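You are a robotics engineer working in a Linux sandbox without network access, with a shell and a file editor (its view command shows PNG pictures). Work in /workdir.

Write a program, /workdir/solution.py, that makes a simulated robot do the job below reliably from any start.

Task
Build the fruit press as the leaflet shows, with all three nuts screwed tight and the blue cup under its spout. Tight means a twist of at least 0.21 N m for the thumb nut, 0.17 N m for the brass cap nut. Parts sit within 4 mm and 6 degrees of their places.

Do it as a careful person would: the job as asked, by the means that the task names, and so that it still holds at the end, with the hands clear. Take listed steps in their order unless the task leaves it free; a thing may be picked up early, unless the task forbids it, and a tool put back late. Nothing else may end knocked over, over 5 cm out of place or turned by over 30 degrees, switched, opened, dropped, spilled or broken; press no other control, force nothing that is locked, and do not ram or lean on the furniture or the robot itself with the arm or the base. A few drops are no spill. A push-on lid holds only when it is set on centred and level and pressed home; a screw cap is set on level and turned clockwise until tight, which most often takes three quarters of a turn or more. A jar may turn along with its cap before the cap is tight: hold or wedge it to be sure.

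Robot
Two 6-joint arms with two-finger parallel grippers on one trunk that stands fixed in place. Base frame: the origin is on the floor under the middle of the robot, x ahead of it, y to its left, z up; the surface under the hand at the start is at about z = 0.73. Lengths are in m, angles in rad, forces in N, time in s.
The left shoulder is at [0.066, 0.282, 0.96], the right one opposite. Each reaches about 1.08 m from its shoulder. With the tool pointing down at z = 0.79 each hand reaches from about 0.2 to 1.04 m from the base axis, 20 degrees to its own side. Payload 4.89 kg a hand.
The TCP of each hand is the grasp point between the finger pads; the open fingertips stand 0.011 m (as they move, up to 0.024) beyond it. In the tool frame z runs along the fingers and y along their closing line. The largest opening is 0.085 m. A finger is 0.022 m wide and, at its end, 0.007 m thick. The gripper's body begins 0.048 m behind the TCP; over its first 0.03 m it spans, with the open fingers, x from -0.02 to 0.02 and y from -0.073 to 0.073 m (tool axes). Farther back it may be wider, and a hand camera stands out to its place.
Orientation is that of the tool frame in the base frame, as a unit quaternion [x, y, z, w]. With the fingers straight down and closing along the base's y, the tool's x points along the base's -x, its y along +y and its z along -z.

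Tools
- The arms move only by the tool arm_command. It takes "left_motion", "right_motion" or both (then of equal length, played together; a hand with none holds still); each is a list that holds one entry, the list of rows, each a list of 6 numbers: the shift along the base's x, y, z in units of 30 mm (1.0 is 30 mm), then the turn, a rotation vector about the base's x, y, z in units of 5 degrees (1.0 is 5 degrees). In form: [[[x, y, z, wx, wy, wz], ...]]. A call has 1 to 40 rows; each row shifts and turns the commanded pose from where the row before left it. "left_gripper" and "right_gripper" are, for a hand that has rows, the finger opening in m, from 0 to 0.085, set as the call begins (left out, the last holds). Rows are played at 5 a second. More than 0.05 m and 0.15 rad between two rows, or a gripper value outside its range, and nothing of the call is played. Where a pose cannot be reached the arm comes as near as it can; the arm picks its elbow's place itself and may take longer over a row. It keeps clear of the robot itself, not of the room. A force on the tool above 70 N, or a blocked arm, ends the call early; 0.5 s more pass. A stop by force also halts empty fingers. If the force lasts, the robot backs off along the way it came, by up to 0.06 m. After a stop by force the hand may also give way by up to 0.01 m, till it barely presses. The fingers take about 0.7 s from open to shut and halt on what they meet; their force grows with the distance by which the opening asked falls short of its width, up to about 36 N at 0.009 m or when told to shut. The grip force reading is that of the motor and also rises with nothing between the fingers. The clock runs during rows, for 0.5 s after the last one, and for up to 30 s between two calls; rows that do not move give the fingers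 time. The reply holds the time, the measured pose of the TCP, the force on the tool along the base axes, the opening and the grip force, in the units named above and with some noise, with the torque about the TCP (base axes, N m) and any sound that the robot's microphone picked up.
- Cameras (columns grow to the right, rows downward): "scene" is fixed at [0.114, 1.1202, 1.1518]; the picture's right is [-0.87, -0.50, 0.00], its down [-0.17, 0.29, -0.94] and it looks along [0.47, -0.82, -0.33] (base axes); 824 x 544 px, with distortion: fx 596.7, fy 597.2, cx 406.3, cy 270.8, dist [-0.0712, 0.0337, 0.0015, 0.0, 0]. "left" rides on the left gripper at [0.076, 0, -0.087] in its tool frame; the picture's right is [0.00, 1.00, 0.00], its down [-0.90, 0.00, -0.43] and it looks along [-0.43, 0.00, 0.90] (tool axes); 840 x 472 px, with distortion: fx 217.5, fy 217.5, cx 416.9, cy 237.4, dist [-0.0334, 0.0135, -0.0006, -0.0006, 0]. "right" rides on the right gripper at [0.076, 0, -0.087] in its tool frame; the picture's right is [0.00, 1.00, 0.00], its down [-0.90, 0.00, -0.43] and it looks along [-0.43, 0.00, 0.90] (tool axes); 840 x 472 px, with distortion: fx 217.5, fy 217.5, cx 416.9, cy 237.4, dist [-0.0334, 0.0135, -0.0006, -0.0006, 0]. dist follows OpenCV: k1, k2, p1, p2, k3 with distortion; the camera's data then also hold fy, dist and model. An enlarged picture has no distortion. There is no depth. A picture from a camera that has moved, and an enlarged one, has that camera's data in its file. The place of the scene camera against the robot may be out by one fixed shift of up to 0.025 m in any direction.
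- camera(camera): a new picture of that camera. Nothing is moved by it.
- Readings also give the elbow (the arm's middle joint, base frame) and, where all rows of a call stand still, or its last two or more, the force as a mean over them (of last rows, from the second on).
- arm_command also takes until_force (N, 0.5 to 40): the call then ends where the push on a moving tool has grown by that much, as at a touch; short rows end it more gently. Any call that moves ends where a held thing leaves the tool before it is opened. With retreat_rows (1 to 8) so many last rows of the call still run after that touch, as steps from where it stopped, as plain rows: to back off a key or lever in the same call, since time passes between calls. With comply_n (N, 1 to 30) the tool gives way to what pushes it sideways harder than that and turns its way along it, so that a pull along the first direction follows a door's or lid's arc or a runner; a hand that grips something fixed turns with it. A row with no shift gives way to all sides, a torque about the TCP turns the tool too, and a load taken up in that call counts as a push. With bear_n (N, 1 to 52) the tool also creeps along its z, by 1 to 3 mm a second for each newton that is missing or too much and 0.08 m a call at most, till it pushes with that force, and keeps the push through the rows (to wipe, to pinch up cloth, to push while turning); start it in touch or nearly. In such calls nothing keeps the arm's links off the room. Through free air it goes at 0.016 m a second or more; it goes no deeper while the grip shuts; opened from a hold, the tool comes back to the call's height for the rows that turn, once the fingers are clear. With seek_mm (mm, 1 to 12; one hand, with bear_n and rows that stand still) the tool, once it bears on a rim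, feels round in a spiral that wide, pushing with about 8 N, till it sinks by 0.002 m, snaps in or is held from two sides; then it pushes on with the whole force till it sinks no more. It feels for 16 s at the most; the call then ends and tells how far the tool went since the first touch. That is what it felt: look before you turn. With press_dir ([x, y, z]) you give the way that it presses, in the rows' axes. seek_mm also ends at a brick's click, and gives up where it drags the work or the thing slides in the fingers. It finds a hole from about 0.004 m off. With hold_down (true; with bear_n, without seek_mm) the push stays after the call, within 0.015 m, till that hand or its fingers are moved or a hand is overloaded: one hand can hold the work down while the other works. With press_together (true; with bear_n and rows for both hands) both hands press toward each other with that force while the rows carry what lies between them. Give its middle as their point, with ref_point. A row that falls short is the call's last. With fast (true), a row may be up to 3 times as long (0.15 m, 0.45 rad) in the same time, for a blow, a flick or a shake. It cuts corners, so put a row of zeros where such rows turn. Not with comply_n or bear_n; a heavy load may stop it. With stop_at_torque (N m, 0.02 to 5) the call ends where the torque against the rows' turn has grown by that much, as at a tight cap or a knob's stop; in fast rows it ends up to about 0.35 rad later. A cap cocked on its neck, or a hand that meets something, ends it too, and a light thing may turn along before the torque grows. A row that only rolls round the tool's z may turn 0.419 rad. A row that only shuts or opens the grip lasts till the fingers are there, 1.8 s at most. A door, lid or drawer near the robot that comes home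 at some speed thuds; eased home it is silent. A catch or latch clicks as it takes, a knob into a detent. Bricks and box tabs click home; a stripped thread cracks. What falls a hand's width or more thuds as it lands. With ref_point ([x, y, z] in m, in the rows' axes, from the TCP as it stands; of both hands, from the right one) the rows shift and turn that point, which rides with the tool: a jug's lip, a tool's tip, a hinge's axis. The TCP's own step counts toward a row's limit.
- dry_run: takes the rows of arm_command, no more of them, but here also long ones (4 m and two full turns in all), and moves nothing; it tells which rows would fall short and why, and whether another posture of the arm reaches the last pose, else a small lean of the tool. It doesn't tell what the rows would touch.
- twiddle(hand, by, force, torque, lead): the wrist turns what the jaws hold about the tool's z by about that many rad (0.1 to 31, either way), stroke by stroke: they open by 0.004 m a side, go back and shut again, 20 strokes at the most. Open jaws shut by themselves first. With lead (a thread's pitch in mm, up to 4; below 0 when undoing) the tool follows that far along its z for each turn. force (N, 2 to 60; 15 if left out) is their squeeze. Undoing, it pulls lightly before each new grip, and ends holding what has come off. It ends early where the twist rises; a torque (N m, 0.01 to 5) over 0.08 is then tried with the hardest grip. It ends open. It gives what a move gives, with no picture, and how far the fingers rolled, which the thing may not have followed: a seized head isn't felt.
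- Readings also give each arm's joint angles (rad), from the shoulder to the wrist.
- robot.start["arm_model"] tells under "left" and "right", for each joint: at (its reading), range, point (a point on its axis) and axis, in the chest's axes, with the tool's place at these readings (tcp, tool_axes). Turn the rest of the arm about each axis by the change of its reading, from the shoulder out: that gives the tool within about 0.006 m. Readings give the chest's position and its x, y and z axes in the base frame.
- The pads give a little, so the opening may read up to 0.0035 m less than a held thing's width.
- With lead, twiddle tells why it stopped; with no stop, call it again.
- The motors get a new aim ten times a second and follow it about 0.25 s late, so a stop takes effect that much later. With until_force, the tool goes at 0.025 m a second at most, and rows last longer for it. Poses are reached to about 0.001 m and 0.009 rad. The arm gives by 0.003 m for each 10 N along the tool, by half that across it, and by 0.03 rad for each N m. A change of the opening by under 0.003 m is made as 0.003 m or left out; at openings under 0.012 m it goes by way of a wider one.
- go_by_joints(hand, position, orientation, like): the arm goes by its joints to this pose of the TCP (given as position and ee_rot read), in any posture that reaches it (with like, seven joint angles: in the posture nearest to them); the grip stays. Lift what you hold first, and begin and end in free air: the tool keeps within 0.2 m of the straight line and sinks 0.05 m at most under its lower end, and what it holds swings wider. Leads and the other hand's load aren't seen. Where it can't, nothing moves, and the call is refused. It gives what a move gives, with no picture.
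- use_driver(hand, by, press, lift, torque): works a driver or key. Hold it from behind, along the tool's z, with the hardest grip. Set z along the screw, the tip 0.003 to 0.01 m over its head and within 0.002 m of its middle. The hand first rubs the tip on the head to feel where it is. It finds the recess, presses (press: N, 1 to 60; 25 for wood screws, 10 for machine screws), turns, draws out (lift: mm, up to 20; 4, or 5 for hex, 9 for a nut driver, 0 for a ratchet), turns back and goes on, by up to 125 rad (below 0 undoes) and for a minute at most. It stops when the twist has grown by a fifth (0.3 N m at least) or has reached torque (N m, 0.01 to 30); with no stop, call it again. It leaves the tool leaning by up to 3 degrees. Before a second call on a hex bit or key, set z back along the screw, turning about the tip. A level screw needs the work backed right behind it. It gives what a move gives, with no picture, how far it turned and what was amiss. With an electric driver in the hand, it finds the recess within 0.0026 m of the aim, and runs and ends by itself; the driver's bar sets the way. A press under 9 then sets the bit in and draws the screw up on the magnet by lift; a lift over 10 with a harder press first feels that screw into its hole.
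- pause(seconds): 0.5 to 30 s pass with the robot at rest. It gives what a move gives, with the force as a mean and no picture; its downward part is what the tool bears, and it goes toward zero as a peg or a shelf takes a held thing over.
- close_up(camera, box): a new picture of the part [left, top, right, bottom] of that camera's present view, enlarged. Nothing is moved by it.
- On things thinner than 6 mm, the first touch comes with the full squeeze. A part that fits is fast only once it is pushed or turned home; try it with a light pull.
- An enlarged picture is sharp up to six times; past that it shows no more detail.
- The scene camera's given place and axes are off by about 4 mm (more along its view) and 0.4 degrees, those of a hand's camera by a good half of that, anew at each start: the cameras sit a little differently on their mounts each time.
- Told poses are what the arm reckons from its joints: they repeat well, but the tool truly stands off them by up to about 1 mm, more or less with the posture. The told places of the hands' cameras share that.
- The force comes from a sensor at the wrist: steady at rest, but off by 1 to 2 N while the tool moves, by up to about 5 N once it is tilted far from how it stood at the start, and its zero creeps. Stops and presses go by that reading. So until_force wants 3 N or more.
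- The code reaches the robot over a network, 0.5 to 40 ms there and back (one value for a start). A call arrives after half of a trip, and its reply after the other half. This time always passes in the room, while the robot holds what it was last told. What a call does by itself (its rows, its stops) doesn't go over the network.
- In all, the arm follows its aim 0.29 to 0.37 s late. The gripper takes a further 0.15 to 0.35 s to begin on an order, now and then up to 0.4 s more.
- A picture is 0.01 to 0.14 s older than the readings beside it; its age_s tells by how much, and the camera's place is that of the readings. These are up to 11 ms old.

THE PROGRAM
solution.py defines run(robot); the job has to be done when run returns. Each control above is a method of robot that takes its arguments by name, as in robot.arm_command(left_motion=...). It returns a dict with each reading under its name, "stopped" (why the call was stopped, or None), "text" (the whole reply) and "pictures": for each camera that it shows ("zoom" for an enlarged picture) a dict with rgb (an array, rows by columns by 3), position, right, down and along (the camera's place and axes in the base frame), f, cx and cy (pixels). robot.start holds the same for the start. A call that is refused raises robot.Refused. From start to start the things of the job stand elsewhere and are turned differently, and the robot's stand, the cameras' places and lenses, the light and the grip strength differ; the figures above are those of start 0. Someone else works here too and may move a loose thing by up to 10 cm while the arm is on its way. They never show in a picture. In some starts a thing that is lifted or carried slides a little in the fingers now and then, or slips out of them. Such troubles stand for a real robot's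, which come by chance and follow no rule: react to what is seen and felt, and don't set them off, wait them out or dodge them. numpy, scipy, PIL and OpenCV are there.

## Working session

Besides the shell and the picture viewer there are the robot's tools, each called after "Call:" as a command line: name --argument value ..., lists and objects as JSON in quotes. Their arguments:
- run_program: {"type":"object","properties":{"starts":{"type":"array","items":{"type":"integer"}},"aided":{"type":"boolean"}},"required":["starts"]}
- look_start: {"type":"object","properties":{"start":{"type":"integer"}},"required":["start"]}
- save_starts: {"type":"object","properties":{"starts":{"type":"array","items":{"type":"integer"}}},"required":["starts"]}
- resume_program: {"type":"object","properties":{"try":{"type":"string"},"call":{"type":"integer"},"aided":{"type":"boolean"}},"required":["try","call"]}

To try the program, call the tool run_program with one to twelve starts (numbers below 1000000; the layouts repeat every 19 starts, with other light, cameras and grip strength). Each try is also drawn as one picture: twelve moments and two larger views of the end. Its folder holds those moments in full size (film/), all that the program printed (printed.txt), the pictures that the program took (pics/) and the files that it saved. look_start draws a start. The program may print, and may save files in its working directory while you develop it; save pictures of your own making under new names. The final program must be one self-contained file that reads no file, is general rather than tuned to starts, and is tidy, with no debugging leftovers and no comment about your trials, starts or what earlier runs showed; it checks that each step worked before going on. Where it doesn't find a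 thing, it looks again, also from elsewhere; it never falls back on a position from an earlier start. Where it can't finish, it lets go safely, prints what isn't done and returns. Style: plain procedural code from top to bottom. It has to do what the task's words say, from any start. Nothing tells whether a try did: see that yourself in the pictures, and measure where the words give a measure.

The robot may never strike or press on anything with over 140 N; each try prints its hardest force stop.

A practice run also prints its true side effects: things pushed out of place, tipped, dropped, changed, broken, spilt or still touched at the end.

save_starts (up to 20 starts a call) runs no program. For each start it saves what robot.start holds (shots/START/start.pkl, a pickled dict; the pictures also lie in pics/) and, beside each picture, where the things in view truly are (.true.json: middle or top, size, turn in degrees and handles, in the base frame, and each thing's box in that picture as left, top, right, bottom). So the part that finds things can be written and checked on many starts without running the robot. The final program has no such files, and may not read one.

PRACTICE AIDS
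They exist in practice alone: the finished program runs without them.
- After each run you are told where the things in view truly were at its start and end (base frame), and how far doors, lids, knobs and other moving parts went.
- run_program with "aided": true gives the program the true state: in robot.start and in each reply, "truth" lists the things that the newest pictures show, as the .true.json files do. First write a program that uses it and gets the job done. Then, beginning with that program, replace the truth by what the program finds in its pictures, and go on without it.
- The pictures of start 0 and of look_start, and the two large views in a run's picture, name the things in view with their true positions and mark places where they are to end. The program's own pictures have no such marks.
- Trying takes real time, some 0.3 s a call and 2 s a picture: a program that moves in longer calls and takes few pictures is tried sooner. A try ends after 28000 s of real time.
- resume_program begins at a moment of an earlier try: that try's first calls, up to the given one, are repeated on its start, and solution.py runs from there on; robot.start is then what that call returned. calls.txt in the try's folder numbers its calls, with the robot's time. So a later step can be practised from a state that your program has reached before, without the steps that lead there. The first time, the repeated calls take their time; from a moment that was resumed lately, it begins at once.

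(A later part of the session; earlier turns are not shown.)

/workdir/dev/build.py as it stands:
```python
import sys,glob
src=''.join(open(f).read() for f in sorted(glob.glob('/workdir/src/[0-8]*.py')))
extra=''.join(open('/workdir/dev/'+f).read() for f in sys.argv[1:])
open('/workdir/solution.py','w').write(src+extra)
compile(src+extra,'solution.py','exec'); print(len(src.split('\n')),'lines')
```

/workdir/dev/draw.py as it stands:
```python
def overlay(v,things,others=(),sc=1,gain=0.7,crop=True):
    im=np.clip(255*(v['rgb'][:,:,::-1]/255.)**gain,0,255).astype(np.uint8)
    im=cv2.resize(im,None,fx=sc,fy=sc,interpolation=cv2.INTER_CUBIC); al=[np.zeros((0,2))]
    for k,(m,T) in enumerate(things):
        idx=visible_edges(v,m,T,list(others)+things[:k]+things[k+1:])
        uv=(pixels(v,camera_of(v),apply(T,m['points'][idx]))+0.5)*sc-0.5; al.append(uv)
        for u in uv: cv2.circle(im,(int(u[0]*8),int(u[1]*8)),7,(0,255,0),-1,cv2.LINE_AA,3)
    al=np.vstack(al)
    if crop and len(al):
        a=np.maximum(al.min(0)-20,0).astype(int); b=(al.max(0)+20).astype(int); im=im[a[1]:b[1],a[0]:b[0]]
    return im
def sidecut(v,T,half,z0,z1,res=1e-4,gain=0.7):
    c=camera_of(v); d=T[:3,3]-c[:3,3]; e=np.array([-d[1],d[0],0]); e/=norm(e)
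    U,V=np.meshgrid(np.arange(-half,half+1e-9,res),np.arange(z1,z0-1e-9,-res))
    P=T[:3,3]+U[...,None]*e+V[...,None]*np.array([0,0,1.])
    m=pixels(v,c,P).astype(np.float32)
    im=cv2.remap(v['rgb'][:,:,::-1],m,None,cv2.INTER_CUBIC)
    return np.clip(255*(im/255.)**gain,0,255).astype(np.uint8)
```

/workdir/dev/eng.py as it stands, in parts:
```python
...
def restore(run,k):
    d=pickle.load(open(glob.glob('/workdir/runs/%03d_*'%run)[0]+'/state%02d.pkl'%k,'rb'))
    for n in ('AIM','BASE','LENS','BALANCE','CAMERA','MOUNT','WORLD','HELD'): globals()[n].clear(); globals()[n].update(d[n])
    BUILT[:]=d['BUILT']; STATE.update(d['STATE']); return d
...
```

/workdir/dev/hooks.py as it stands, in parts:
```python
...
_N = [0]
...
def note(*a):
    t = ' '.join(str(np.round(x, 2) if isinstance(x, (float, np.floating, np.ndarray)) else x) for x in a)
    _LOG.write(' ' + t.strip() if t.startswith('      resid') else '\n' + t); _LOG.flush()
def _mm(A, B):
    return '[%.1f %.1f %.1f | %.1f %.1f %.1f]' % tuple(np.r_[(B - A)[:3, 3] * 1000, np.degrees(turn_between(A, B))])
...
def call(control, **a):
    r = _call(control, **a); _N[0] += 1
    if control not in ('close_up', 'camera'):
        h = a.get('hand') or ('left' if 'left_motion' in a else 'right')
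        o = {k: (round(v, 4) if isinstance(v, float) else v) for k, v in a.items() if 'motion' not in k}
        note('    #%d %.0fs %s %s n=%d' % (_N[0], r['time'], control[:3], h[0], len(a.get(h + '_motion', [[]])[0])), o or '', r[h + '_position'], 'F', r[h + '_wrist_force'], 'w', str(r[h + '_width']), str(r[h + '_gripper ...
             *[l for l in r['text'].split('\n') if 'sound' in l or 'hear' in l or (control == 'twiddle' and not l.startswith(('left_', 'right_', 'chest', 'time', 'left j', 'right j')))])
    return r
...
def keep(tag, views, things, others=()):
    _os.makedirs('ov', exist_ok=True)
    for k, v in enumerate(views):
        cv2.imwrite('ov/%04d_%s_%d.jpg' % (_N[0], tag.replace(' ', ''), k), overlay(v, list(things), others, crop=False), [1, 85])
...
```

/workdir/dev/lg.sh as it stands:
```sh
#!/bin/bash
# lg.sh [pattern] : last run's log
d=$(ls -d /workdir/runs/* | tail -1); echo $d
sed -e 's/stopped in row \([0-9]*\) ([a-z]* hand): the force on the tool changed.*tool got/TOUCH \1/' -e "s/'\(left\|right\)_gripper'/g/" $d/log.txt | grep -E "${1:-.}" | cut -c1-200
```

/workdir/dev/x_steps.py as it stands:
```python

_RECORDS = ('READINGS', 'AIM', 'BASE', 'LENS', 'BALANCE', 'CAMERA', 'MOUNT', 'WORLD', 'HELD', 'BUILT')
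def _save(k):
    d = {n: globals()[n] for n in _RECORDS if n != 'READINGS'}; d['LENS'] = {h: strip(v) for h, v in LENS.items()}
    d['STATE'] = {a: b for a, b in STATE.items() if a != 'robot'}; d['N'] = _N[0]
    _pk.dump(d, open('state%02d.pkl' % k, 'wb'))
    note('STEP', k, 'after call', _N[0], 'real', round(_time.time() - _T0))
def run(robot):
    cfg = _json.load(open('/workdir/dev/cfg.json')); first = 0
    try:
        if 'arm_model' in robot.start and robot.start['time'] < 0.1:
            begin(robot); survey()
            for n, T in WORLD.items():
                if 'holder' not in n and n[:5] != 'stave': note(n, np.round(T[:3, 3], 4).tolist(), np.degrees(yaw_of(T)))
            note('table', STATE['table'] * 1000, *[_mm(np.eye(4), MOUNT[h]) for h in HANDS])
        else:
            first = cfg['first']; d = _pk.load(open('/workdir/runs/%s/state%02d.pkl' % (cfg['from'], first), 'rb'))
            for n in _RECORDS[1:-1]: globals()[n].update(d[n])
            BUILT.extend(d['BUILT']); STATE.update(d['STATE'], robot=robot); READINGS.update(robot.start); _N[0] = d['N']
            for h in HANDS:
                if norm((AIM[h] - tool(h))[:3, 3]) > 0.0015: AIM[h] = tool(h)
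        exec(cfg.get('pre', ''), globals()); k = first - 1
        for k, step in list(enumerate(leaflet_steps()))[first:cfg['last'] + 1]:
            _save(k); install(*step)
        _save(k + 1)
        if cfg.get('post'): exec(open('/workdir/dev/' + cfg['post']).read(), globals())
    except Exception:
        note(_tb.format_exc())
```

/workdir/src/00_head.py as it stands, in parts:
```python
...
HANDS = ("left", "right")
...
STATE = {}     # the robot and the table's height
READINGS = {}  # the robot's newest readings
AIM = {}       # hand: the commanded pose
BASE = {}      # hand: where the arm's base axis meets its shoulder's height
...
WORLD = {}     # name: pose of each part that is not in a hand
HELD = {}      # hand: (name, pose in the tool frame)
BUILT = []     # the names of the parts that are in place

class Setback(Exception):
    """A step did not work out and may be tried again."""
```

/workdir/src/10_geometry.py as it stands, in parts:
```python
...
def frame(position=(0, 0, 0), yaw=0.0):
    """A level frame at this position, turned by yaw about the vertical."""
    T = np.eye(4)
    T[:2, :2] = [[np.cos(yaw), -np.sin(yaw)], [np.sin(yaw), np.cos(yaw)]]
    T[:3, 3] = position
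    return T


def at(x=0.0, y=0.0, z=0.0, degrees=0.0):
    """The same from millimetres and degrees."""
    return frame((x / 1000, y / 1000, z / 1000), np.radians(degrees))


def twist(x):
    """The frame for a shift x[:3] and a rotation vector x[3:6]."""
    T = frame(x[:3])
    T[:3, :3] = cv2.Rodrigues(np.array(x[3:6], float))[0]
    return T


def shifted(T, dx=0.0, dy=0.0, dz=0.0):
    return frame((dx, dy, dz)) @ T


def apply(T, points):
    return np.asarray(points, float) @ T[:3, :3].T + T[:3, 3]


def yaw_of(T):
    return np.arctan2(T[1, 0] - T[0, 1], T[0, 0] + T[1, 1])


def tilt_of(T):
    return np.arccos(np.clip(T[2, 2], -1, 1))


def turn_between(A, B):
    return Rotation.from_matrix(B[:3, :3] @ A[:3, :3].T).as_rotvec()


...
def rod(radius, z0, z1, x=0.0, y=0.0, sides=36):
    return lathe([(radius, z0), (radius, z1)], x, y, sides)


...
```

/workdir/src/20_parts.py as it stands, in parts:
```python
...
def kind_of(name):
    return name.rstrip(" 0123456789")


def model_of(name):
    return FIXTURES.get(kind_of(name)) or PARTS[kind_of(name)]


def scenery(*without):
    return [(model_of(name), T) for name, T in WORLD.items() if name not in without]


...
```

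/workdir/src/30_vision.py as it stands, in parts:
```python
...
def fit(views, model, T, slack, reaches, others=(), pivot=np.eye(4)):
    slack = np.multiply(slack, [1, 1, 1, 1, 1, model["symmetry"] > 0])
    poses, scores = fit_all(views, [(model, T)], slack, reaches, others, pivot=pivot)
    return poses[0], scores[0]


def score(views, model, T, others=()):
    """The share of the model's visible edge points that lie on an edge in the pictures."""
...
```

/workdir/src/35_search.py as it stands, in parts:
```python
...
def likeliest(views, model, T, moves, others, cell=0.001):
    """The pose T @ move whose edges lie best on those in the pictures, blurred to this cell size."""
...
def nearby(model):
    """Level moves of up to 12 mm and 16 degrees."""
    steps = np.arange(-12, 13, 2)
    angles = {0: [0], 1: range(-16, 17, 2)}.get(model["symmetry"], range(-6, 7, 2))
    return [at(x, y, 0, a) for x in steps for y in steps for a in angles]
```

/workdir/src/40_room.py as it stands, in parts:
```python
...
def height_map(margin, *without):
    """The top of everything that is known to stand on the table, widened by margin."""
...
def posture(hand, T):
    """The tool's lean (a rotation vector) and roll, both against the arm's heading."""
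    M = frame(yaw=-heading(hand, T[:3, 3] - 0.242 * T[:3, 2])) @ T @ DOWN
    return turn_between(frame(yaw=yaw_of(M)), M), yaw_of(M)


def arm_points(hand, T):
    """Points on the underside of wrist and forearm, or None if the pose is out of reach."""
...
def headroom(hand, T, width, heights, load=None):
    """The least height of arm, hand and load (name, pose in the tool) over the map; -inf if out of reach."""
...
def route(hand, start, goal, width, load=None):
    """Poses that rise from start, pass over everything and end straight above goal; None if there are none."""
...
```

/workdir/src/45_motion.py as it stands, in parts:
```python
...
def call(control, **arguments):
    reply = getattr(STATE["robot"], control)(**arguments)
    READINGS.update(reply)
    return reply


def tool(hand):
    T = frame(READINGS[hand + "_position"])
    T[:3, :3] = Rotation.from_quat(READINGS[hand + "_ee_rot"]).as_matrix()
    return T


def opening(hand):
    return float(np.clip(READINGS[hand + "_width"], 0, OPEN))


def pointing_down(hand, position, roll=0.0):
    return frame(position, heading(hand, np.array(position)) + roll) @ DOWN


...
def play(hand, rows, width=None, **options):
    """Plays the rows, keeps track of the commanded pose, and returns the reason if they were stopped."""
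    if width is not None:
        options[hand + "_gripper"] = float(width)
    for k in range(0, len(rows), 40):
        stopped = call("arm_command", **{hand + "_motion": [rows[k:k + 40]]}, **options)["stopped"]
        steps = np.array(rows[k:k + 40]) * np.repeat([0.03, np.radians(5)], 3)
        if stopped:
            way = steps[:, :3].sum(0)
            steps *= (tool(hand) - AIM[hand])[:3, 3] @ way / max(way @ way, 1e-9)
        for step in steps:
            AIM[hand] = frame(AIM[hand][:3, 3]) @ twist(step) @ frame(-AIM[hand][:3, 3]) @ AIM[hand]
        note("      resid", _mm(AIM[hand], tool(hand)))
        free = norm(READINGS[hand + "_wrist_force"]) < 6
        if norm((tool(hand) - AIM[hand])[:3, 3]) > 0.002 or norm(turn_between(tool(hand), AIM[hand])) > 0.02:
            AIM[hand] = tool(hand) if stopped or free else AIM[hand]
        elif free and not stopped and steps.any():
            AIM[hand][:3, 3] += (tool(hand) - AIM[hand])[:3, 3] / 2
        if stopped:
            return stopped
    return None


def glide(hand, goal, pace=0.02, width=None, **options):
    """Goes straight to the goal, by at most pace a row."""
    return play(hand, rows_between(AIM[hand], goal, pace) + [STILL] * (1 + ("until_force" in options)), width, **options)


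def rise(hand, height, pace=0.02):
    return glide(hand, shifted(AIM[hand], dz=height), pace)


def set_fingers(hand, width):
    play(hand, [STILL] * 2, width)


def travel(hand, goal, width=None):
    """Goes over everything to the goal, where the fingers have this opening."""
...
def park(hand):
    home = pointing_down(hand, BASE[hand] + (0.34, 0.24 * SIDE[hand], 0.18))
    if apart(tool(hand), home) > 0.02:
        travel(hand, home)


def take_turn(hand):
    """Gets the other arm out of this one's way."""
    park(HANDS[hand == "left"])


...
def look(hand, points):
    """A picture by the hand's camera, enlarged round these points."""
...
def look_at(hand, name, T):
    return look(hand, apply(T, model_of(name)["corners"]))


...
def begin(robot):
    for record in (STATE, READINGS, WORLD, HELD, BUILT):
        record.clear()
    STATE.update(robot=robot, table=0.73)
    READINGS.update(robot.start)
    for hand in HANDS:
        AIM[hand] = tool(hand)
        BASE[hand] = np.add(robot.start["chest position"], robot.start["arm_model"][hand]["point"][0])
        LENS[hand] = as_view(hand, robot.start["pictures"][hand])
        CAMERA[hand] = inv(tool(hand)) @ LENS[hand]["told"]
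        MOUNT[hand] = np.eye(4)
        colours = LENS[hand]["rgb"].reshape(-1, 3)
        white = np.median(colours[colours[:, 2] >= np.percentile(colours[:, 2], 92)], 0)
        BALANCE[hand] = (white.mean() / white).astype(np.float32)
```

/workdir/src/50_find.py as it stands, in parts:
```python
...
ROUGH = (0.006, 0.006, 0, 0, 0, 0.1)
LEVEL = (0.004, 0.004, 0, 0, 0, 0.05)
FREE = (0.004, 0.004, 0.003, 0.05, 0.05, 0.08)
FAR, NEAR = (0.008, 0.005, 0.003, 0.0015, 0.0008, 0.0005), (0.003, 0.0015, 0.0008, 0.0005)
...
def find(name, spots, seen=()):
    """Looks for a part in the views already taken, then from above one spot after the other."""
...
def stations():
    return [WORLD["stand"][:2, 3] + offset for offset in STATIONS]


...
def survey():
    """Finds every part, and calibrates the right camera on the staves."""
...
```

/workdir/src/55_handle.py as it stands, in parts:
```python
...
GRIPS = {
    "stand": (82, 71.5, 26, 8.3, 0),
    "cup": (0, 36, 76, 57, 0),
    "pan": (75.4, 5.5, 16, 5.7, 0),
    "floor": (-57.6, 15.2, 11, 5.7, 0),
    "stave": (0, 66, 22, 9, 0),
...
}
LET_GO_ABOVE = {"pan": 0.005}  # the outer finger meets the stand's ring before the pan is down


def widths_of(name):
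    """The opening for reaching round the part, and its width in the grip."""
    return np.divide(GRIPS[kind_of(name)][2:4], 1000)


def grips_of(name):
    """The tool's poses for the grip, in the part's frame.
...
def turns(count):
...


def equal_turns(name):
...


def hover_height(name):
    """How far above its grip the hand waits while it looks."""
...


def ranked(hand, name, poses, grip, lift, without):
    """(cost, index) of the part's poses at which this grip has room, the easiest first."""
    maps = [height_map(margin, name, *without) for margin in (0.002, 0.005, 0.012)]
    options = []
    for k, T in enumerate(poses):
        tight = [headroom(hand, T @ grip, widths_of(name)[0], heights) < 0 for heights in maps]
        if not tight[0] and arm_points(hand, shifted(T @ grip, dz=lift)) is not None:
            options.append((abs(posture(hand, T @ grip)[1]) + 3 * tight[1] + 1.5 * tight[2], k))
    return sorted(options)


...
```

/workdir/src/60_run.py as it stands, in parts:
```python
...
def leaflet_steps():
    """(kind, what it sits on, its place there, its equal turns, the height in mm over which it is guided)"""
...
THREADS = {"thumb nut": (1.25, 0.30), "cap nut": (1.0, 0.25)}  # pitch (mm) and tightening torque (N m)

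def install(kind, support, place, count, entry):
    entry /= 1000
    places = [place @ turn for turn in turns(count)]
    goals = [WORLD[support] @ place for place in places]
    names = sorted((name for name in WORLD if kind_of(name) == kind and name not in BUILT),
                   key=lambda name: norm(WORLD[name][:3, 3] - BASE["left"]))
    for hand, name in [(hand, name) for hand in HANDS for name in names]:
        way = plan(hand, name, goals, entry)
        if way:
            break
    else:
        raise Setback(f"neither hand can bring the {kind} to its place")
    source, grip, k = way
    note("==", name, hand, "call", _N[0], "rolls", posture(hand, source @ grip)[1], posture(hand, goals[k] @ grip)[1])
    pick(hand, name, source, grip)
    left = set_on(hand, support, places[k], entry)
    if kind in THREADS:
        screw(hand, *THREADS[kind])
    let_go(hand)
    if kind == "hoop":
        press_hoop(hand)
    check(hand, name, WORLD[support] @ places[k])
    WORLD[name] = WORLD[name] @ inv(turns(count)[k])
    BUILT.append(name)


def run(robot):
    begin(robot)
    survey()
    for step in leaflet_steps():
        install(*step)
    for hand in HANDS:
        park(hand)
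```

View /workdir/m.png

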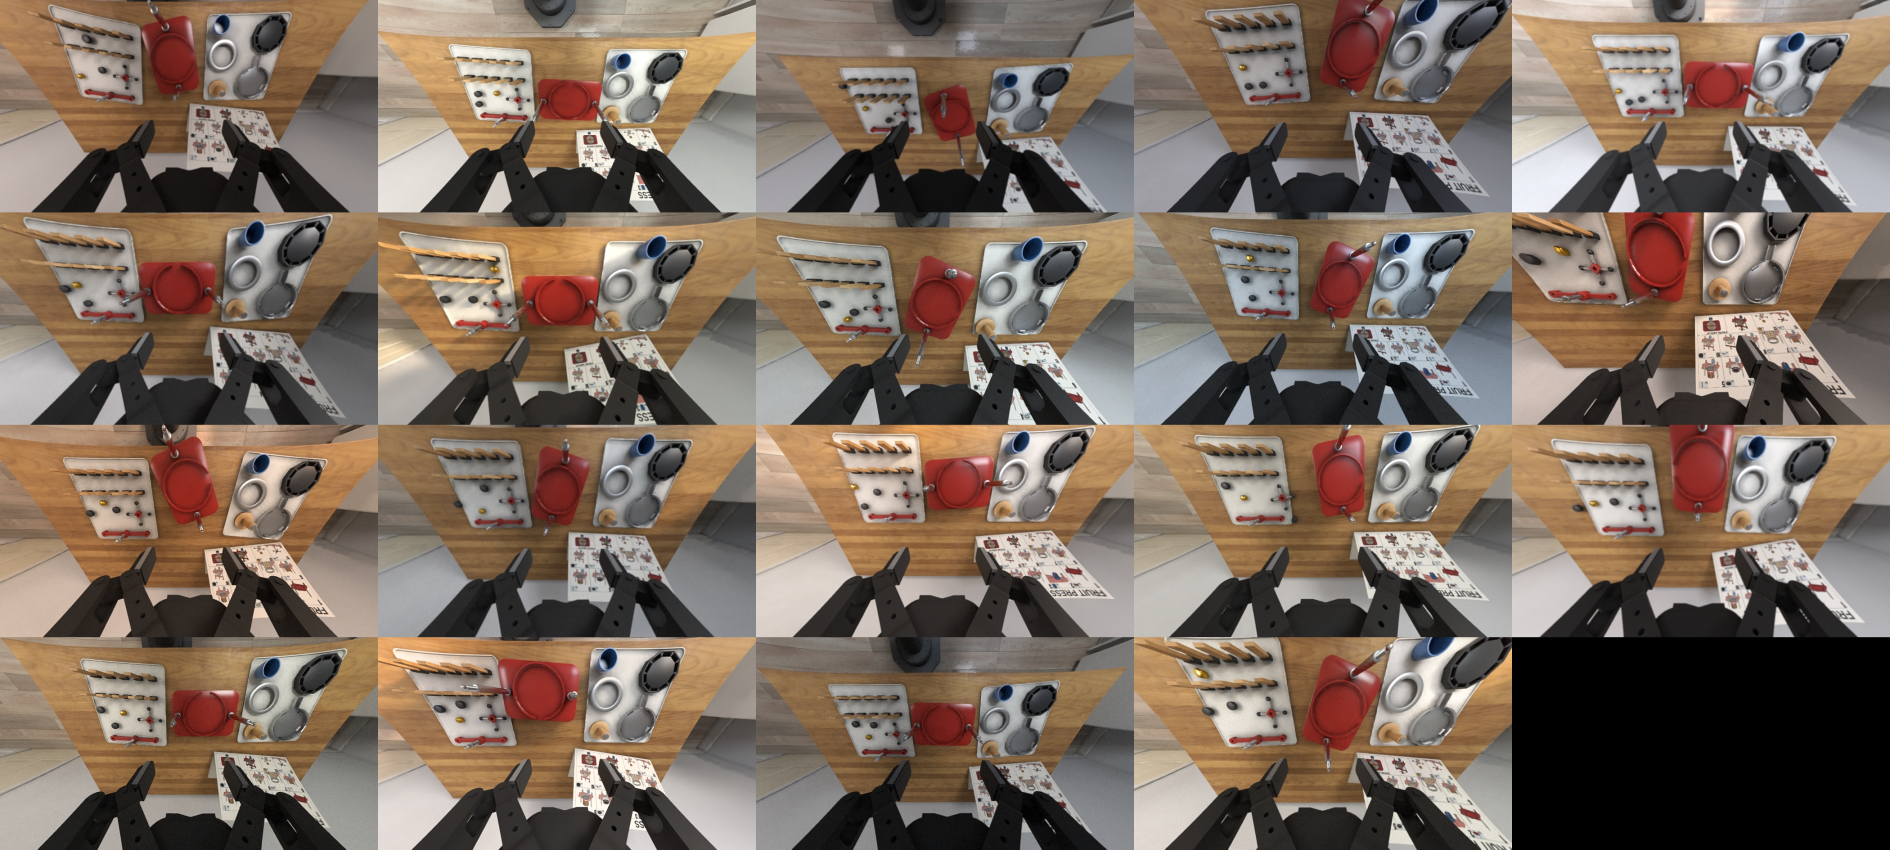

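```bash
cd /workdir; cp -r src dev/src_v1; python - <<'EOF'
import re
def sub(f,a,b,n=1):
    s=open(f).read(); assert s.count(a)>=1,(f,a); open(f,'w').write(s.replace(a,b,n))
sub('src/00_head.py','''BUILT = []     # the names''','''HOME = {}      # name: the pose in which the part last stood on the table or a tray
LOST = {}      # name: the spot near which a part has gone missing
BUILT = []     # the names''')
sub('src/45_motion.py','''        if stopped:
            return stopped
    return None
''','''        if hand in HELD and ("left the tool" in (stopped or "") or opening(hand) < squeezed(HELD[hand][0]) + 0.0008):
            name, hold = HELD.pop(hand)
            LOST[name] = (tool(hand) @ hold)[:2, 3]
            raise Setback(f"the {kind_of(name)} is not in the fingers any more")
        if stopped:
            return stopped
    return None
''')
sub('src/45_motion.py','''def pointing_down(''','''def squeezed(name):
    """The opening that is asked for to hold this part; the thin cup gets less than the full squeeze."""
    return 0.052 if name == "cup" else 0.0


def pointing_down(''')
sub('src/45_motion.py','(STATE, READINGS, WORLD, HELD, BUILT)','(STATE, READINGS, WORLD, HELD, HOME, LOST, BUILT)')
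sub('src/45_motion.py','''        note("      resid", _mm(AIM[hand], tool(hand)))\n''','')
s=open('src/55_handle.py').read()
head=s[:s.index('def ranked(')]
open('src/55_handle.py','w').write(head+'''def on_press(T):
    return T[2, 3] > STATE["table"] + 0.05


def ranked(hand, name, poses, grip, lift):
    """(cost, index) of the part's poses at which this grip has room, the easiest first."""
    maps = [height_map(margin, name, *BUILT * on_press(poses[0])) for margin in (0.002, 0.005, 0.012)]
    options = []
    for k, T in enumerate(poses):
        T = shifted(T @ grip, dz=LET_GO_ABOVE.get(name, 0) * on_press(T))
        tight = [headroom(hand, T, widths_of(name)[0], heights) < 0 for heights in maps]
        if not tight[0] and arm_points(hand, shifted(T, dz=lift)) is not None:
            options.append((abs(posture(hand, T)[1]) + 3 * tight[1] + 1.5 * tight[2], k))
    return sorted(options)


def plan(hand, name, start, goals, entry):
    """The easiest way for this hand from start to one of the goals: (pose, grip, the goal's index) or None."""
    sources = [start @ turn for turn in equal_turns(name)]
    ways = []
    for grip in grips_of(name):
        picks = ranked(hand, name, sources, grip, hover_height(name))
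        places = ranked(hand, name, goals, grip, entry + 0.025) if picks else []
        ways += [(a + b, sources[i], grip, j) for a, i in picks[:2] for b, j in places[:2]]
    for _, source, grip, j in sorted(ways, key=lambda way: way[0]):
        if route(hand, shifted(source @ grip, dz=0.03), shifted(goals[j] @ grip, dz=entry + 0.025),
                 widths_of(name)[1], (name, inv(grip))):
            return source, grip, j
    return None


def viewpoints(hand, name, hover):
    """A pose beside the hover, if there is room for one, and the hover itself."""
    heights = height_map(0.015)
    sides = [shifted(hover @ frame((0, y, 0)), dz=dz) for dz in (0.05, 0.1, 0.15) for y in (0.07, -0.07)]
    return [T for T in sides if headroom(hand, T, widths_of(name)[0], heights) > 0.015][:1] + [hover]


def measure(hand, name, T, stops):
    """Views the part, thought to be at T, from these stops, and records its pose; it is lost if it is not there."""
    model, others = model_of(name), scenery(name)
    views = []
    for stop in stops:
        if norm(stop - AIM[hand]) > 0.01:
            travel(hand, stop, widths_of(name)[0])
        views.append(look_at(hand, name, T))
    found, quality = max(fit(views, model, T, FREE, NEAR, others),
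                         fit(views, model, likeliest(views, model, T, nearby(model), others), FREE, FAR, others),
                         key=lambda match: match[1])
    note("  measured", name, _mm(T, found), quality, "z", (found[2, 3] - STATE["table"]) * 1000)
    if tilt_of(found) * model["corners"][:, 0].max() < 0.001:
        found, quality = fit(views, model, frame(found[:3, 3], yaw_of(found)), UPRIGHT, NEAR[1:], others)
        note("  levelled", _mm(T, found), quality)
    keep("m" + name, views, [(model, found)], others)
    if min(quality, score(views[-1:], model, found, others)) < 0.28:
        LOST[name] = WORLD.pop(name)[:2, 3]
        raise Setback(f"the {kind_of(name)} is not where it should be")
    WORLD[name] = found
    return found


def grasp(hand, name, goal):
    """Goes down round the part from above, to the tool pose goal, and takes hold of it."""
    glide(hand, shifted(goal, dz=hover_height(name) - 0.017))
    glide(hand, shifted(goal, dz=-0.0012 * (name == "floor")), 0.004, until_force=4)
    note("  at grip", _mm(goal, tool(hand)))
    if tool(hand)[2, 3] > goal[2, 3] + 0.003:
        glide(hand, shifted(goal, dz=hover_height(name)))
        raise Setback(f"the fingers did not get round the {kind_of(name)}")
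    set_fingers(hand, squeezed(name))
    if abs(opening(hand) - widths_of(name)[1] + 0.001) > 0.0035:
        set_fingers(hand, widths_of(name)[0])
        glide(hand, shifted(goal, dz=hover_height(name)), 0.01)
        raise Setback(f"the fingers did not close well on the {kind_of(name)}")
    HELD[hand] = (name, frame((inv(tool(hand)) @ goal)[:3, 3] * (1, 0, 1)) @ inv(goal) @ WORLD.pop(name))


def grip_pose(name, T, grip):
    return shifted(T @ grip, dz=LET_GO_ABOVE.get(name, 0) * on_press(T))


def pick(hand, name, source, grip):
    """Looks at the part once more and takes hold of it."""
    take_turn(hand)
    T = measure(hand, name, source, viewpoints(hand, name, shifted(source @ grip, dz=hover_height(name))))
    if not on_press(T):
        HOME[name] = T
    grasp(hand, name, grip_pose(name, T, grip))


def measure_hold(hand):
    """Finds anew how the part sits in the fingers, where it may have slid or sagged."""
    name, hold = HELD[hand]
    model, before, others = model_of(name), tool(hand) @ hold, scenery()
    views = [look(hand, np.vstack([apply(shifted(before, dz=dz), model["corners"]) for dz in (0, -0.008)]))]
    pinch = inv(hold) @ frame((0, 0, 0.015))
    sag = 0.06 * (GRIPS[kind_of(name)][0] != 0)
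    slack = (0.001, 0.001, 0.003, sag, 0.05, 0.04 * (kind_of(name) != "stave"))
    slides = [pinch @ twist((0, 0, dz, rx, ry, 0)) @ inv(pinch) for dz in np.arange(-2, 13) * 0.001
              for rx in np.unique(np.arange(-7, 8) * sag / 2) for ry in np.arange(-4, 5) * 0.035]
    T, quality = fit(views, model, before, slack, NEAR, others, pinch)
    slid, better = fit(views, model, likeliest(views, model, before, slides, others, 0.0007), slack, NEAR, others, pinch)
    note("  hold", _mm(before, T), quality, _mm(before, slid), better)
    HELD[hand] = (name, inv(tool(hand)) @ (slid if better > quality + 0.05 else T))
    keep("hold" + name, views, [(model, tool(hand) @ HELD[hand][1])], others)


def carry(hand, T):
    """Brings the held part to this pose and sees how it sits in the fingers there."""
    travel(hand, T @ inv(HELD[hand][1]))
    measure_hold(hand)


def lower(hand, T, entry):
    """Lowers the held part to the pose T till it bears; tells how far above T it has stopped."""
    name, hold = HELD[hand]
    goal = T @ inv(hold)
    for height in (entry + 0.012, entry + 0.004):
        if tool(hand)[2, 3] > goal[2, 3] + height:
            glide(hand, shifted(goal, dz=height))
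    glide(hand, shifted(goal, dz=-0.006), 0.003, until_force=4 if name == "cup" else 10)
    note("  down", _mm(goal, tool(hand)))
    return tool(hand)[2, 3] - goal[2, 3]


def let_go(hand):
    name, hold = HELD.pop(hand)
    WORLD[name] = tool(hand) @ hold
    set_fingers(hand, widths_of(name)[0])
    rise(hand, hover_height(name), 0.01)


def sight_support(hand, support, place):
    """Finds anew where the support is, while the held part hangs over its place on it."""
    name, hold = HELD[hand]
    corners = model_of(name)["corners"]
    foot = apply(WORLD[support] @ place, corners[corners[:, 2] < 0.025])
    views = [look_at(hand, support, WORLD[support]),
             look(hand, np.vstack([foot + offset for offset in rod(0.02, -0.01, 0.01, sides=4)]))]
    others = scenery(support) + [(model_of(name), tool(hand) @ hold)]
    T, quality = fit(views, model_of(support), WORLD[support], (0.002, 0.002, 0, 0, 0, 0.01), NEAR, others)
    note("  support", support, _mm(WORLD[support], T), quality)
    keep("set" + name, views, [(model_of(support), T), others[-1]], others[:-1])
    WORLD[support] = T


def set_on(hand, support, place, entry):
    """Lowers the held part to its place, which is given in the support's frame."""
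    name = HELD[hand][0]
    for x, y in ((0, 0), (0, 0), (1, 0), (-1, 0), (0, 1), (0, -1)):
        carry(hand, shifted(WORLD[support] @ place, dz=entry + 0.025))
        if name != "cup":
            sight_support(hand, support, place)
        if lower(hand, WORLD[support] @ place @ at(x, y), entry) < STOPS_ABOVE.get(kind_of(name), 0) + 0.0025:
            return
    raise Setback(f"the {kind_of(name)} does not go down to its place")


def misfit(name, T, goal):
    """How far the part is off, as a share of what the task allows; a raised edge counts as well."""
    corners = model_of(name)["corners"]
    middle = (0, 0, corners[:, 2].max() / 2)
    raised = (apply(T, corners) - apply(frame(goal[:3, 3], yaw_of(T)), corners))[:, 2].max()
    angle = norm(turn_between(T, goal)) if model_of(name)["symmetry"] else tilt_of(T)
    return max(norm(apply(T, middle) - apply(goal, middle)) / 0.004, angle / np.radians(6), raised / 0.005)


def nudge(hand, name, goal):
    """Takes a part that is nearly in place again, by its highest side, and sets it right."""
    T = WORLD[name]
    ways = [(cost - 1000 * (T @ turn @ grip)[2, 3], turn, grip) for grip in grips_of(name)
            for cost, k in ranked(hand, name, [T @ turn for turn in equal_turns(name)], grip, 0.03)
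            for turn in [equal_turns(name)[k]]]
    if not ways:
        raise Setback(f"the {kind_of(name)} cannot be taken again")
    _, turn, grip = min(ways, key=lambda way: way[0])
    target = grip_pose(name, T @ turn, grip)
    WORLD[name] = T @ turn
    travel(hand, shifted(target, dz=hover_height(name)), widths_of(name)[0])
    grasp(hand, name, target)
    goal = frame(goal[:3, 3], yaw_of(goal if model_of(name)["symmetry"] else T)) @ turn
    rise(hand, 0.003)
    glide(hand, shifted(goal @ inv(HELD[hand][1]), dz=0.003), 0.003)
    lower(hand, goal, 0.01)
    let_go(hand)
    WORLD[name] = WORLD[name] @ inv(turn)


def settle(hand, name, goal):
    """Looks how the part has come to rest, and corrects it until it sits well within what is allowed."""
    for allowed in (0.55, 0.6, 0.7, 0.8, 0.9):
        error = misfit(name, measure(hand, name, goal, viewpoints(hand, name, AIM[hand])[::-1]), goal)
        note("  misfit", name, error)
        if error < allowed:
            WORLD[name] = frame(np.r_[WORLD[name][:2, 3], goal[2, 3]], yaw_of(WORLD[name]))
            return
        if error > 3 or allowed == 0.9:
            break
        nudge(hand, name, goal)
    raise Setback(f"the {kind_of(name)} has not come to rest in its place")


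def screw(hand, goal, pitch, torque):
    """Turns the held nut down until it is tight on its seat."""
    name, hold = HELD.pop(hand)
    for _ in range(6):
        reply = call("twiddle", hand=hand, by=31, force=25, torque=torque, lead=pitch)
        note("  twiddled", _mm(goal, tool(hand) @ hold), reply["left_wrist_torque"], repr(reply["stopped"]))
        AIM[hand] = tool(hand)
        if reply["stopped"]:
            break
    HELD[hand] = (name, hold)
''')
sub('src/55_handle.py','''before the pan is down
''','''before the pan is down
STOPS_ABOVE = {"pan": 0.005, "hoop": 0.002, "thumb nut": 0.007, "cap nut": 0.009}  # how high a part first bears
''')
sub('src/50_find.py','''LEVEL = (0.004, 0.004, 0, 0, 0, 0.05)''','''UPRIGHT = (0.004, 0.004, 0.003, 0, 0, 0.08)''')
s=open('src/60_run.py').read()
head=s[:s.index('def install(')]
open('src/60_run.py','w').write(head+'''def install(kind, support, place, count, entry):
    """Brings one part of this kind to its place."""
    entry /= 1000
    places = [place @ turn for turn in turns(count)]
    goals = [WORLD[support] @ place for place in places]
    names = sorted((name for name in WORLD if kind_of(name) == kind and name not in BUILT),
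                   key=lambda name: (not on_press(WORLD[name]), norm(WORLD[name][:3, 3] - BASE["left"])))
    for hand, name in [(hand, name) for hand in HANDS for name in names]:
        way = plan(hand, name, WORLD[name], goals, entry)
        if way:
            break
    else:
        raise Setback(f"neither hand can bring the {kind} to its place")
    source, grip, k = way
    note("==", name, hand, "call", _N[0], "rolls", posture(hand, source @ grip)[1], posture(hand, goals[k] @ grip)[1])
    pick(hand, name, source, grip)
    rise(hand, 0.03, 0.008)
    set_on(hand, support, places[k], entry)
    if kind in THREADS:
        screw(hand, WORLD[support] @ places[k], *THREADS[kind])
    let_go(hand)
    settle(hand, name, WORLD[support] @ places[k])
    WORLD[name] = WORLD[name] @ inv(turns(count)[k])
    BUILT.append(name)


def put_back(hand):
    """Sets the held part down where it last stood."""
    name = HELD[hand][0]
    homes = [HOME[name] @ turn for turn in equal_turns(name)]
    options = ranked(hand, name, homes, inv(HELD[hand][1]), 0.05)
    if not options:
        raise Setback(f"the {kind_of(name)} cannot be put back")
    carry(hand, shifted(homes[options[0][1]], dz=0.045))
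    lower(hand, homes[options[0][1]], 0.02)
    let_go(hand)


def tidy_up():
    """Empties the hands and finds what has gone missing."""
    for hand in list(HELD):
        put_back(hand)
    for name, spot in list(LOST.items()):
        find(name, [spot] + stations())
        del LOST[name]


def work_at(step):
    """Tries a step until it is done."""
    for _ in range(6):
        try:
            tidy_up()
            install(*step)
            return
        except (Setback, STATE["robot"].Refused) as setback:
            print(f"Setback: {setback}.")
            note("SETBACK", setback, "call", _N[0])
    raise Setback(f"the {step[0]} could not be put in place")


def run(robot):
    begin(robot)
    survey()
    for step in leaflet_steps():
        work_at(step)
    for hand in HANDS:
        park(hand)
''')
sub('dev/x_steps.py',"'HELD', 'BUILT')","'HELD', 'HOME', 'LOST', 'BUILT')")
sub('dev/x_steps.py',"globals()[n].update(d[n])","globals()[n].update(d.get(n, {}))")
sub('dev/x_steps.py',"_save(k); install(*step)","_save(k); work_at(step)")
sub('dev/hooks.py',"""(r['stopped'] or '')[:160],""","""(r['stopped'] or '').replace('the force on the tool changed by as much as was asked', 'TOUCH').split('; the commanded')[0][:260],""")
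EOF
cat src/60_run.py | grep -n "THREADS =" ; echo '{"first":18,"last":19,"from":"024_start17"}' > dev/cfg.json; python dev/build.py hooks.py x_steps.py
```

```text
20:THREADS = {"thumb nut": (1.25, 0.30), "cap nut": (1.0, 0.25)}  # pitch (mm) and tightening torque (N m)
1284 lines
```

Call:
resume_program --try "024_start17" --call 376

```text
start 17: the program ran to its end; ended at 757 s after 0 calls; force stops 0; side effects: none; picture: runs/025_start17/film.png
truly, at the start (base frame, m): fruit press stand middle [0.53, 0.25, 0.846], turned -92.0 degrees; tasting cup middle [0.406, 0.487, 0.762], turned -6.0 degrees; juice pan middle [0.606, 0.657, 0.746], turned -86.0 degrees; basket floor middle [0.435, 0.663, 0.745], turned -86.0 degrees; wooden stave middle [0.42, 0.047, 0.779], turned -90.0 degrees; wooden stave middle [0.42, -0.009, 0.779], turned -90.0 degrees; wooden stave middle [0.42, -0.065, 0.779], turned -90.0 degrees; wooden stave middle [0.42, -0.121, 0.779], turned -90.0 degrees; wooden stave middle [0.42, -0.177, 0.779], turned -90.0 degrees; wooden stave middle [0.49, 0.047, 0.779], turned -90.0 degrees; wooden stave middle [0.49, -0.009, 0.779], turned -90.0 degrees; wooden stave middle [0.49, -0.065, 0.779], turned -90.0 degrees; wooden stave middle [0.49, -0.121, 0.779], turned -90.0 degrees; wooden stave middle [0.49, -0.177, 0.779], turned -90.0 degrees; basket hoop middle [0.521, 0.494, 0.745], turned -86.0 degrees; press plunger middle [0.664, 0.498, 0.78], turned -86.0 degrees
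truly, at the end (base frame, m): fruit press stand middle [0.53, 0.25, 0.846], turned -92.0 degrees; tasting cup middle [0.405, 0.253, 0.757], turned -38.0 degrees; juice pan middle [0.51, 0.251, 0.811], turned -91.0 degrees; basket floor middle [0.531, 0.25, 0.814], turned -54.0 degrees; wooden stave middle [0.58, 0.25, 0.853], turned -90.0 degrees; wooden stave middle [0.571, 0.22, 0.853], turned 55.0 degrees; wooden stave middle [0.516, 0.203, 0.853], turned -16.0 degrees; wooden stave middle [0.49, 0.221, 0.853], turned -55.0 degrees; wooden stave middle [0.571, 0.279, 0.853], turned 126.0 degrees; wooden stave middle [0.546, 0.295, 0.853], turned -18.0 degrees; wooden stave middle [0.516, 0.297, 0.853], turned 18.0 degrees; wooden stave middle [0.491, 0.279, 0.853], turned 54.0 degrees; wooden stave middle [0.481, 0.251, 0.853], turned -91.0 degrees; basket hoop middle [0.528, 0.247, 0.891], turned -169.0 degrees; press plunger middle [0.531, 0.25, 0.87], turned -101.0 degrees; press beam middle [0.53, 0.251, 0.979], turned -92.0 degrees
```

```bash
cd /workdir; dev/lg.sh | cut -c1-330
```

```text
/workdir/runs/025_start17
STEP 18 after call 376 real 434
Traceback (most recent call last):
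  File "solution.py", line 1335, in run
    _save(k); work_at(step)
              ~~~~~~~^^^^^^
  File "solution.py", line 1269, in work_at
    install(*step)
    ~~~~~~~^^^^^^^
  File "solution.py", line 1225, in install
    way = plan(hand, name, WORLD[name], goals, entry)
  File "solution.py", line 1004, in plan
    picks = ranked(hand, name, sources, grip, hover_height(name))
  File "solution.py", line 989, in ranked
    maps = [height_map(margin, name, *BUILT * on_press(poses[0])) for margin in (0.002, 0.005, 0.012)]
                                      ~~~~~~^~~~~~~~~~~~~~~~~~~~
TypeError: can't multiply sequence by non-int of type 'numpy.bool'
```

```bash
cd /workdir; sed -i 's/    return T\[2, 3\] > STATE\["table"\] + 0.05$/    return bool(T[2, 3] > STATE["table"] + 0.05)/' src/55_handle.py; python dev/build.py hooks.py x_steps.py; python -m pyflakes --version; cd dev; sed -i "s/for n in ('AIM','BASE','LENS','BALANCE','CAMERA','MOUNT','WORLD','HELD'): globals()\[n\].clear(); globals()\[n\].update(d\[n\])/for n in ('AIM','BASE','LENS','BALANCE','CAMERA','MOUNT','WORLD','HELD','HOME','LOST'): globals()[n].clear(); globals()[n].update(d.get(n,{}))/" eng.py; python -c "
from eng import *
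import time
restore(24,18); t=time.time()
st=leaflet_steps()[18]
goals=[WORLD[st[1]]@st[2]@k for k in turns(4)]
for h in HANDS: print(h, plan(h,'handwheel',WORLD['handwheel'],goals,0.028) is not None, time.time()-t)
print(misfit('hoop',WORLD['hoop'],WORLD['floor']@at(z=77)))
"
```

```text
1284 lines
left False 0.0804901123046875
right True 0.22497773170471191
0.8216313675803333
python3.13: No module named pyflakes
```

Call:
resume_program --try "024_start17" --call 376

```text
start 17: the program ran to its end; ended at 1024 s after 57 calls; force stops 0; side effects: none; picture: runs/026_start17/film.png
truly, at the start (base frame, m): fruit press stand middle [0.53, 0.25, 0.846], turned -92.0 degrees; tasting cup middle [0.406, 0.487, 0.762], turned -6.0 degrees; juice pan middle [0.606, 0.657, 0.746], turned -86.0 degrees; basket floor middle [0.435, 0.663, 0.745], turned -86.0 degrees; wooden stave middle [0.42, 0.047, 0.779], turned -90.0 degrees; wooden stave middle [0.42, -0.009, 0.779], turned -90.0 degrees; wooden stave middle [0.42, -0.065, 0.779], turned -90.0 degrees; wooden stave middle [0.42, -0.121, 0.779], turned -90.0 degrees; wooden stave middle [0.42, -0.177, 0.779], turned -90.0 degrees; wooden stave middle [0.49, 0.047, 0.779], turned -90.0 degrees; wooden stave middle [0.49, -0.009, 0.779], turned -90.0 degrees; wooden stave middle [0.49, -0.065, 0.779], turned -90.0 degrees; wooden stave middle [0.49, -0.121, 0.779], turned -90.0 degrees; wooden stave middle [0.49, -0.177, 0.779], turned -90.0 degrees; basket hoop middle [0.521, 0.494, 0.745], turned -86.0 degrees; press plunger middle [0.664, 0.498, 0.78], turned -86.0 degrees
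truly, at the end (base frame, m): fruit press stand middle [0.53, 0.25, 0.846], turned -92.0 degrees; tasting cup middle [0.405, 0.253, 0.757], turned -38.0 degrees; juice pan middle [0.51, 0.251, 0.811], turned -91.0 degrees; basket floor middle [0.531, 0.25, 0.814], turned -54.0 degrees; wooden stave middle [0.581, 0.25, 0.853], turned -90.0 degrees; wooden stave middle [0.571, 0.22, 0.853], turned 55.0 degrees; wooden stave middle [0.546, 0.203, 0.853], turned 17.0 degrees; wooden stave middle [0.516, 0.203, 0.853], turned -16.0 degrees; wooden stave middle [0.49, 0.221, 0.853], turned -55.0 degrees; wooden stave middle [0.571, 0.279, 0.853], turned 126.0 degrees; wooden stave middle [0.547, 0.296, 0.853], turned -18.0 degrees; wooden stave middle [0.516, 0.297, 0.853], turned 18.0 degrees; wooden stave middle [0.491, 0.279, 0.853], turned 54.0 degrees; wooden stave middle [0.481, 0.251, 0.853], turned -91.0 degrees; basket hoop middle [0.529, 0.248, 0.891], turned -168.0 degrees; press plunger middle [0.531, 0.25, 0.87], turned -101.0 degrees
```

```bash
cd /workdir; dev/lg.sh | cut -c1-330
```

```text
/workdir/runs/026_start17
STEP 18 after call 376 real 0
== handwheel right call 376 rolls 0.28 -0.04
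    #377 765s arm l n=35  [0.3998, 0.6587, 1.1398] F [-0.4, -0.9, 0.1] w 0.0441 0.1 
    #378 771s arm r n=24 {g: 0.046} [0.6322, -0.0305, 0.8456] F [-0.6, -0.7, -0.8] w 0.0459 0.1 
    #380 773s arm r n=7 {g: 0.046} [0.5833, 0.0192, 0.7959] F [-0.7, -0.2, -0.3] w 0.0459 0.1 
  measured handwheel [0.4 0.2 1.5 | 0.0 0.0 0.2] 0.71 z 6.49
  levelled [0.4 0.2 1.5 | 0.0 0.0 0.2] 0.71
    #382 775s arm r n=2  [0.5839, 0.0205, 0.7806] F [-0.5, -0.6, -0.5] w 0.0459 0.1 
    #383 777s arm r n=7 {'until_force': 4} [0.584, 0.0203, 0.7636] F [-0.4, -0.8, -0.1] w 0.0459 0.1 
  at grip [0.1 0.1 0.6 | -0.4 -0.0 0.1]
    #384 778s arm r n=2 {g: 0.0} [0.584, 0.0204, 0.7637] F [-0.4, -0.5, 0.0] w 0.0339 28.8 
    #385 780s arm r n=5  [0.5841, 0.0203, 0.7929] F [-0.4, -0.5, -1.7] w 0.0339 28.8 
    #386 784s arm r n=18  [0.53, 0.2511, 1.0822] F [-0.4, -1.0, -1.6] w 0.0339 29.0 
  hold [-0.7 0.6 0.3 | -0.1 0.1 -0.2] 0.75 [-0.7 0.6 0.3 | -0.1 0.1 -0.2] 0.75
  support crossbar [-0.7 0.1 0.0 | 0.0 0.0 0.1] 0.65
    #390 786s arm r n=2  [0.53, 0.2509, 1.0691] F [-0.4, -0.4, -1.3] w 0.0339 29.1 
    #391 787s arm r n=2  [0.53, 0.2509, 1.0615] F [-0.8, -0.5, -1.5] w 0.0339 29.3 
    #392 790s arm r n=15 {'until_force': 10} [0.5298, 0.2509, 1.0313] F [-0.2, -0.4, -4.6] w 0.0339 28.3 stopped in row 14 (right hand): TOUCH
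  down [-0.2 0.1 2.2 | -0.2 -0.3 -0.0]
    #393 792s arm r n=2 {g: 0.046} [0.5297, 0.2507, 1.0327] F [-0.3, -0.6, -0.6] w 0.0465 0.1 
    #394 794s arm r n=5  [0.5299, 0.2508, 1.0673] F [-0.2, -0.8, -0.7] w 0.0465 0.1 
    #396 796s arm r n=7 {g: 0.046} [0.5779, 0.2001, 1.1175] F [-0.5, -0.4, -0.6] w 0.0465 0.1 
  measured handwheel [-0.1 -0.2 3.0 | 0.4 -0.3 0.1] 0.75 z 275.15
  levelled [-0.2 -0.3 2.9 | 0.0 0.0 0.1] 0.74
  misfit handwheel 0.74
    #398 798s arm r n=7 {g: 0.046} [0.5286, 0.2502, 1.0665] F [-0.4, -0.4, -0.2] w 0.0465 0.1 
    #399 800s arm r n=2  [0.5291, 0.251, 1.049] F [-0.4, -0.7, -0.4] w 0.0465 0.0 
    #400 802s arm r n=7 {'until_force': 4} [0.5293, 0.2511, 1.0318] F [-0.5, -0.7, -0.2] w 0.0465 0.0 
  at grip [0.3 0.1 0.2 | -0.1 -0.4 0.1]
    #401 803s arm r n=2 {g: 0.0} [0.5295, 0.251, 1.0318] F [0.0, -1.2, -0.5] w 0.0339 28.7 
    #402 804s arm r n=2  [0.5294, 0.251, 1.0334] F [-0.2, -0.9, -4.0] w 0.0339 28.7 
    #403 805s arm r n=2  [0.5295, 0.2511, 1.0337] F [0.4, -3.5, 0.3] w 0.0339 28.7 
    #404 807s arm r n=6 {'until_force': 10} [0.5297, 0.251, 1.0305] F [-0.2, -0.6, -0.9] w 0.0339 29.2 stopped in row 6 (right hand): TOUCH
  down [0.2 -0.5 1.7 | -0.1 -0.7 0.2]
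    #405 808s arm r n=2 {g: 0.046} [0.5297, 0.251, 1.0305] F [0.0, -0.5, -0.5] w 0.0465 0.1 
    #406 810s arm r n=5  [0.5297, 0.2509, 1.065] F [-0.4, -0.2, -0.7] w 0.0465 0.1 
    #408 812s arm r n=7 {g: 0.046} [0.5772, 0.2004, 1.1155] F [-0.4, -0.5, -0.5] w 0.0465 0.2 
  measured handwheel [-0.3 0.1 1.7 | 0.4 -0.4 0.1] 0.77 z 273.82
  levelled [-0.4 0.1 1.6 | 0.0 0.0 0.1] 0.75
  misfit handwheel 0.41
STEP 19 after call 409 real 88
== cap nut left call 409 rolls 0.09 0.04
    #410 820s arm r n=30  [0.4007, -0.6607, 1.1413] F [-0.1, 0.1, -0.7] w 0.0465 0.0 
    #411 827s arm l n=28 {g: 0.039} [0.6329, -0.0655, 0.8511] F [-0.6, -0.6, 0.2] w 0.0387 0.0 
    #413 829s arm l n=7 {g: 0.039} [0.5981, -0.1258, 0.8007] F [-0.2, -0.7, 0.7] w 0.0387 0.1 
  measured cap nut [0.6 1.7 0.1 | 1.3 1.6 0.0] 0.58 z 5.13
  levelled [1.2 1.2 0.3 | 0.0 0.0 -0.0] 0.57
    #415 830s arm l n=2  [0.5995, -0.1248, 0.7841] F [-0.7, -0.7, 0.5] w 0.0387 0.1 
    #416 832s arm l n=8 {'until_force': 4} [0.5996, -0.1245, 0.7637] F [-0.8, -0.4, 1.0] w 0.0387 0.0 
  at grip [-0.1 0.2 0.6 | 0.1 -0.3 -0.3]
    #417 834s arm l n=2 {g: 0.0} [0.5997, -0.1244, 0.7638] F [-0.8, 0.0, 1.2] w 0.0243 28.5 
    #418 836s arm l n=5  [0.5996, -0.1246, 0.7937] F [-0.4, -1.0, -0.8] w 0.0243 29.4 
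    #419 840s arm l n=19  [0.5285, 0.2514, 1.0831] F [-0.3, -0.7, 0.1] w 0.0243 28.4 
  hold [0.2 0.4 -0.6 | 0.0 0.4 0.0] 0.67 [0.1 0.4 -0.5 | 0.0 0.5 0.0] 0.67
  support crossbar [0.2 0.2 0.0 | 0.0 0.0 0.1] 0.45
    #423 842s arm l n=2  [0.5286, 0.2515, 1.071] F [-0.1, -0.9, -0.5] w 0.0243 28.6 
    #424 843s arm l n=2  [0.5289, 0.2515, 1.0632] F [-0.6, -1.5, -0.5] w 0.0243 28.9 
    #425 845s arm l n=10 {'until_force': 10} [0.5293, 0.2512, 1.052] F [-0.2, -1.1, -0.1] w 0.024 28.9 stopped in row 7 (left hand): TOUCH
  down [0.4 0.0 4.2 | 0.2 -0.4 -0.5]
    #426 914s twi l n=0 {'hand': 'left', 'by': 31, 'force': 25, 'torque': 0.25, 'lead': 1.0} [0.529, 0.2511, 1.0493] F [-0.1, -1.0, -0.1] w 0.0372 0.1  fingers rolled: 18.326 strokes: 7
  twiddled [-0.4 -1.4 1.5 | 0.7 -1.0 -150.5] [0.14, -0.02, 0.01] None
    #427 980s twi l n=0 {'hand': 'left', 'by': 31, 'force': 25, 'torque': 0.25, 'lead': 1.0} [0.5298, 0.2513, 1.0492] F [-0.3, -0.8, 0.6] w 0.0363 0.0  fingers rolled: 15.708 strokes: 6
  twiddled [0.1 -0.8 1.3 | 0.3 0.1 -150.2] [0.12, -0.05, 0.02] None
    #428 1018s twi l n=0 {'hand': 'left', 'by': 31, 'force': 25, 'torque': 0.25, 'lead': 1.0} [0.5297, 0.2504, 1.0483] F [0.5, -0.4, 0.1] w 0.0363 0.1 the twist at the wrist rose to the torque asked f
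  twiddled [0.4 -0.7 0.4 | -0.2 0.6 18.4] [0.05, 0.08, 0.02] 'the twist at the wrist rose to the torque asked for'
    #429 1020s arm l n=2 {g: 0.039} [0.5297, 0.2504, 1.0484] F [0.5, -0.7, 0.0] w 0.0393 0.1 
    #430 1022s arm l n=5  [0.5294, 0.2503, 1.0872] F [0.3, -0.9, 0.2] w 0.0393 0.1 
    #432 1024s arm l n=7 {g: 0.039} [0.5092, 0.3173, 1.1371] F [0.3, -0.8, 0.5] w 0.0393 0.0 
  measured cap nut [-0.3 -1.3 -1.0 | -0.8 1.4 0.0] 0.62 z 287.66
  levelled [0.3 -1.0 -1.3 | 0.0 0.0 0.0] 0.6
  misfit cap nut 0.43
STEP 20 after call 433 real 719
```

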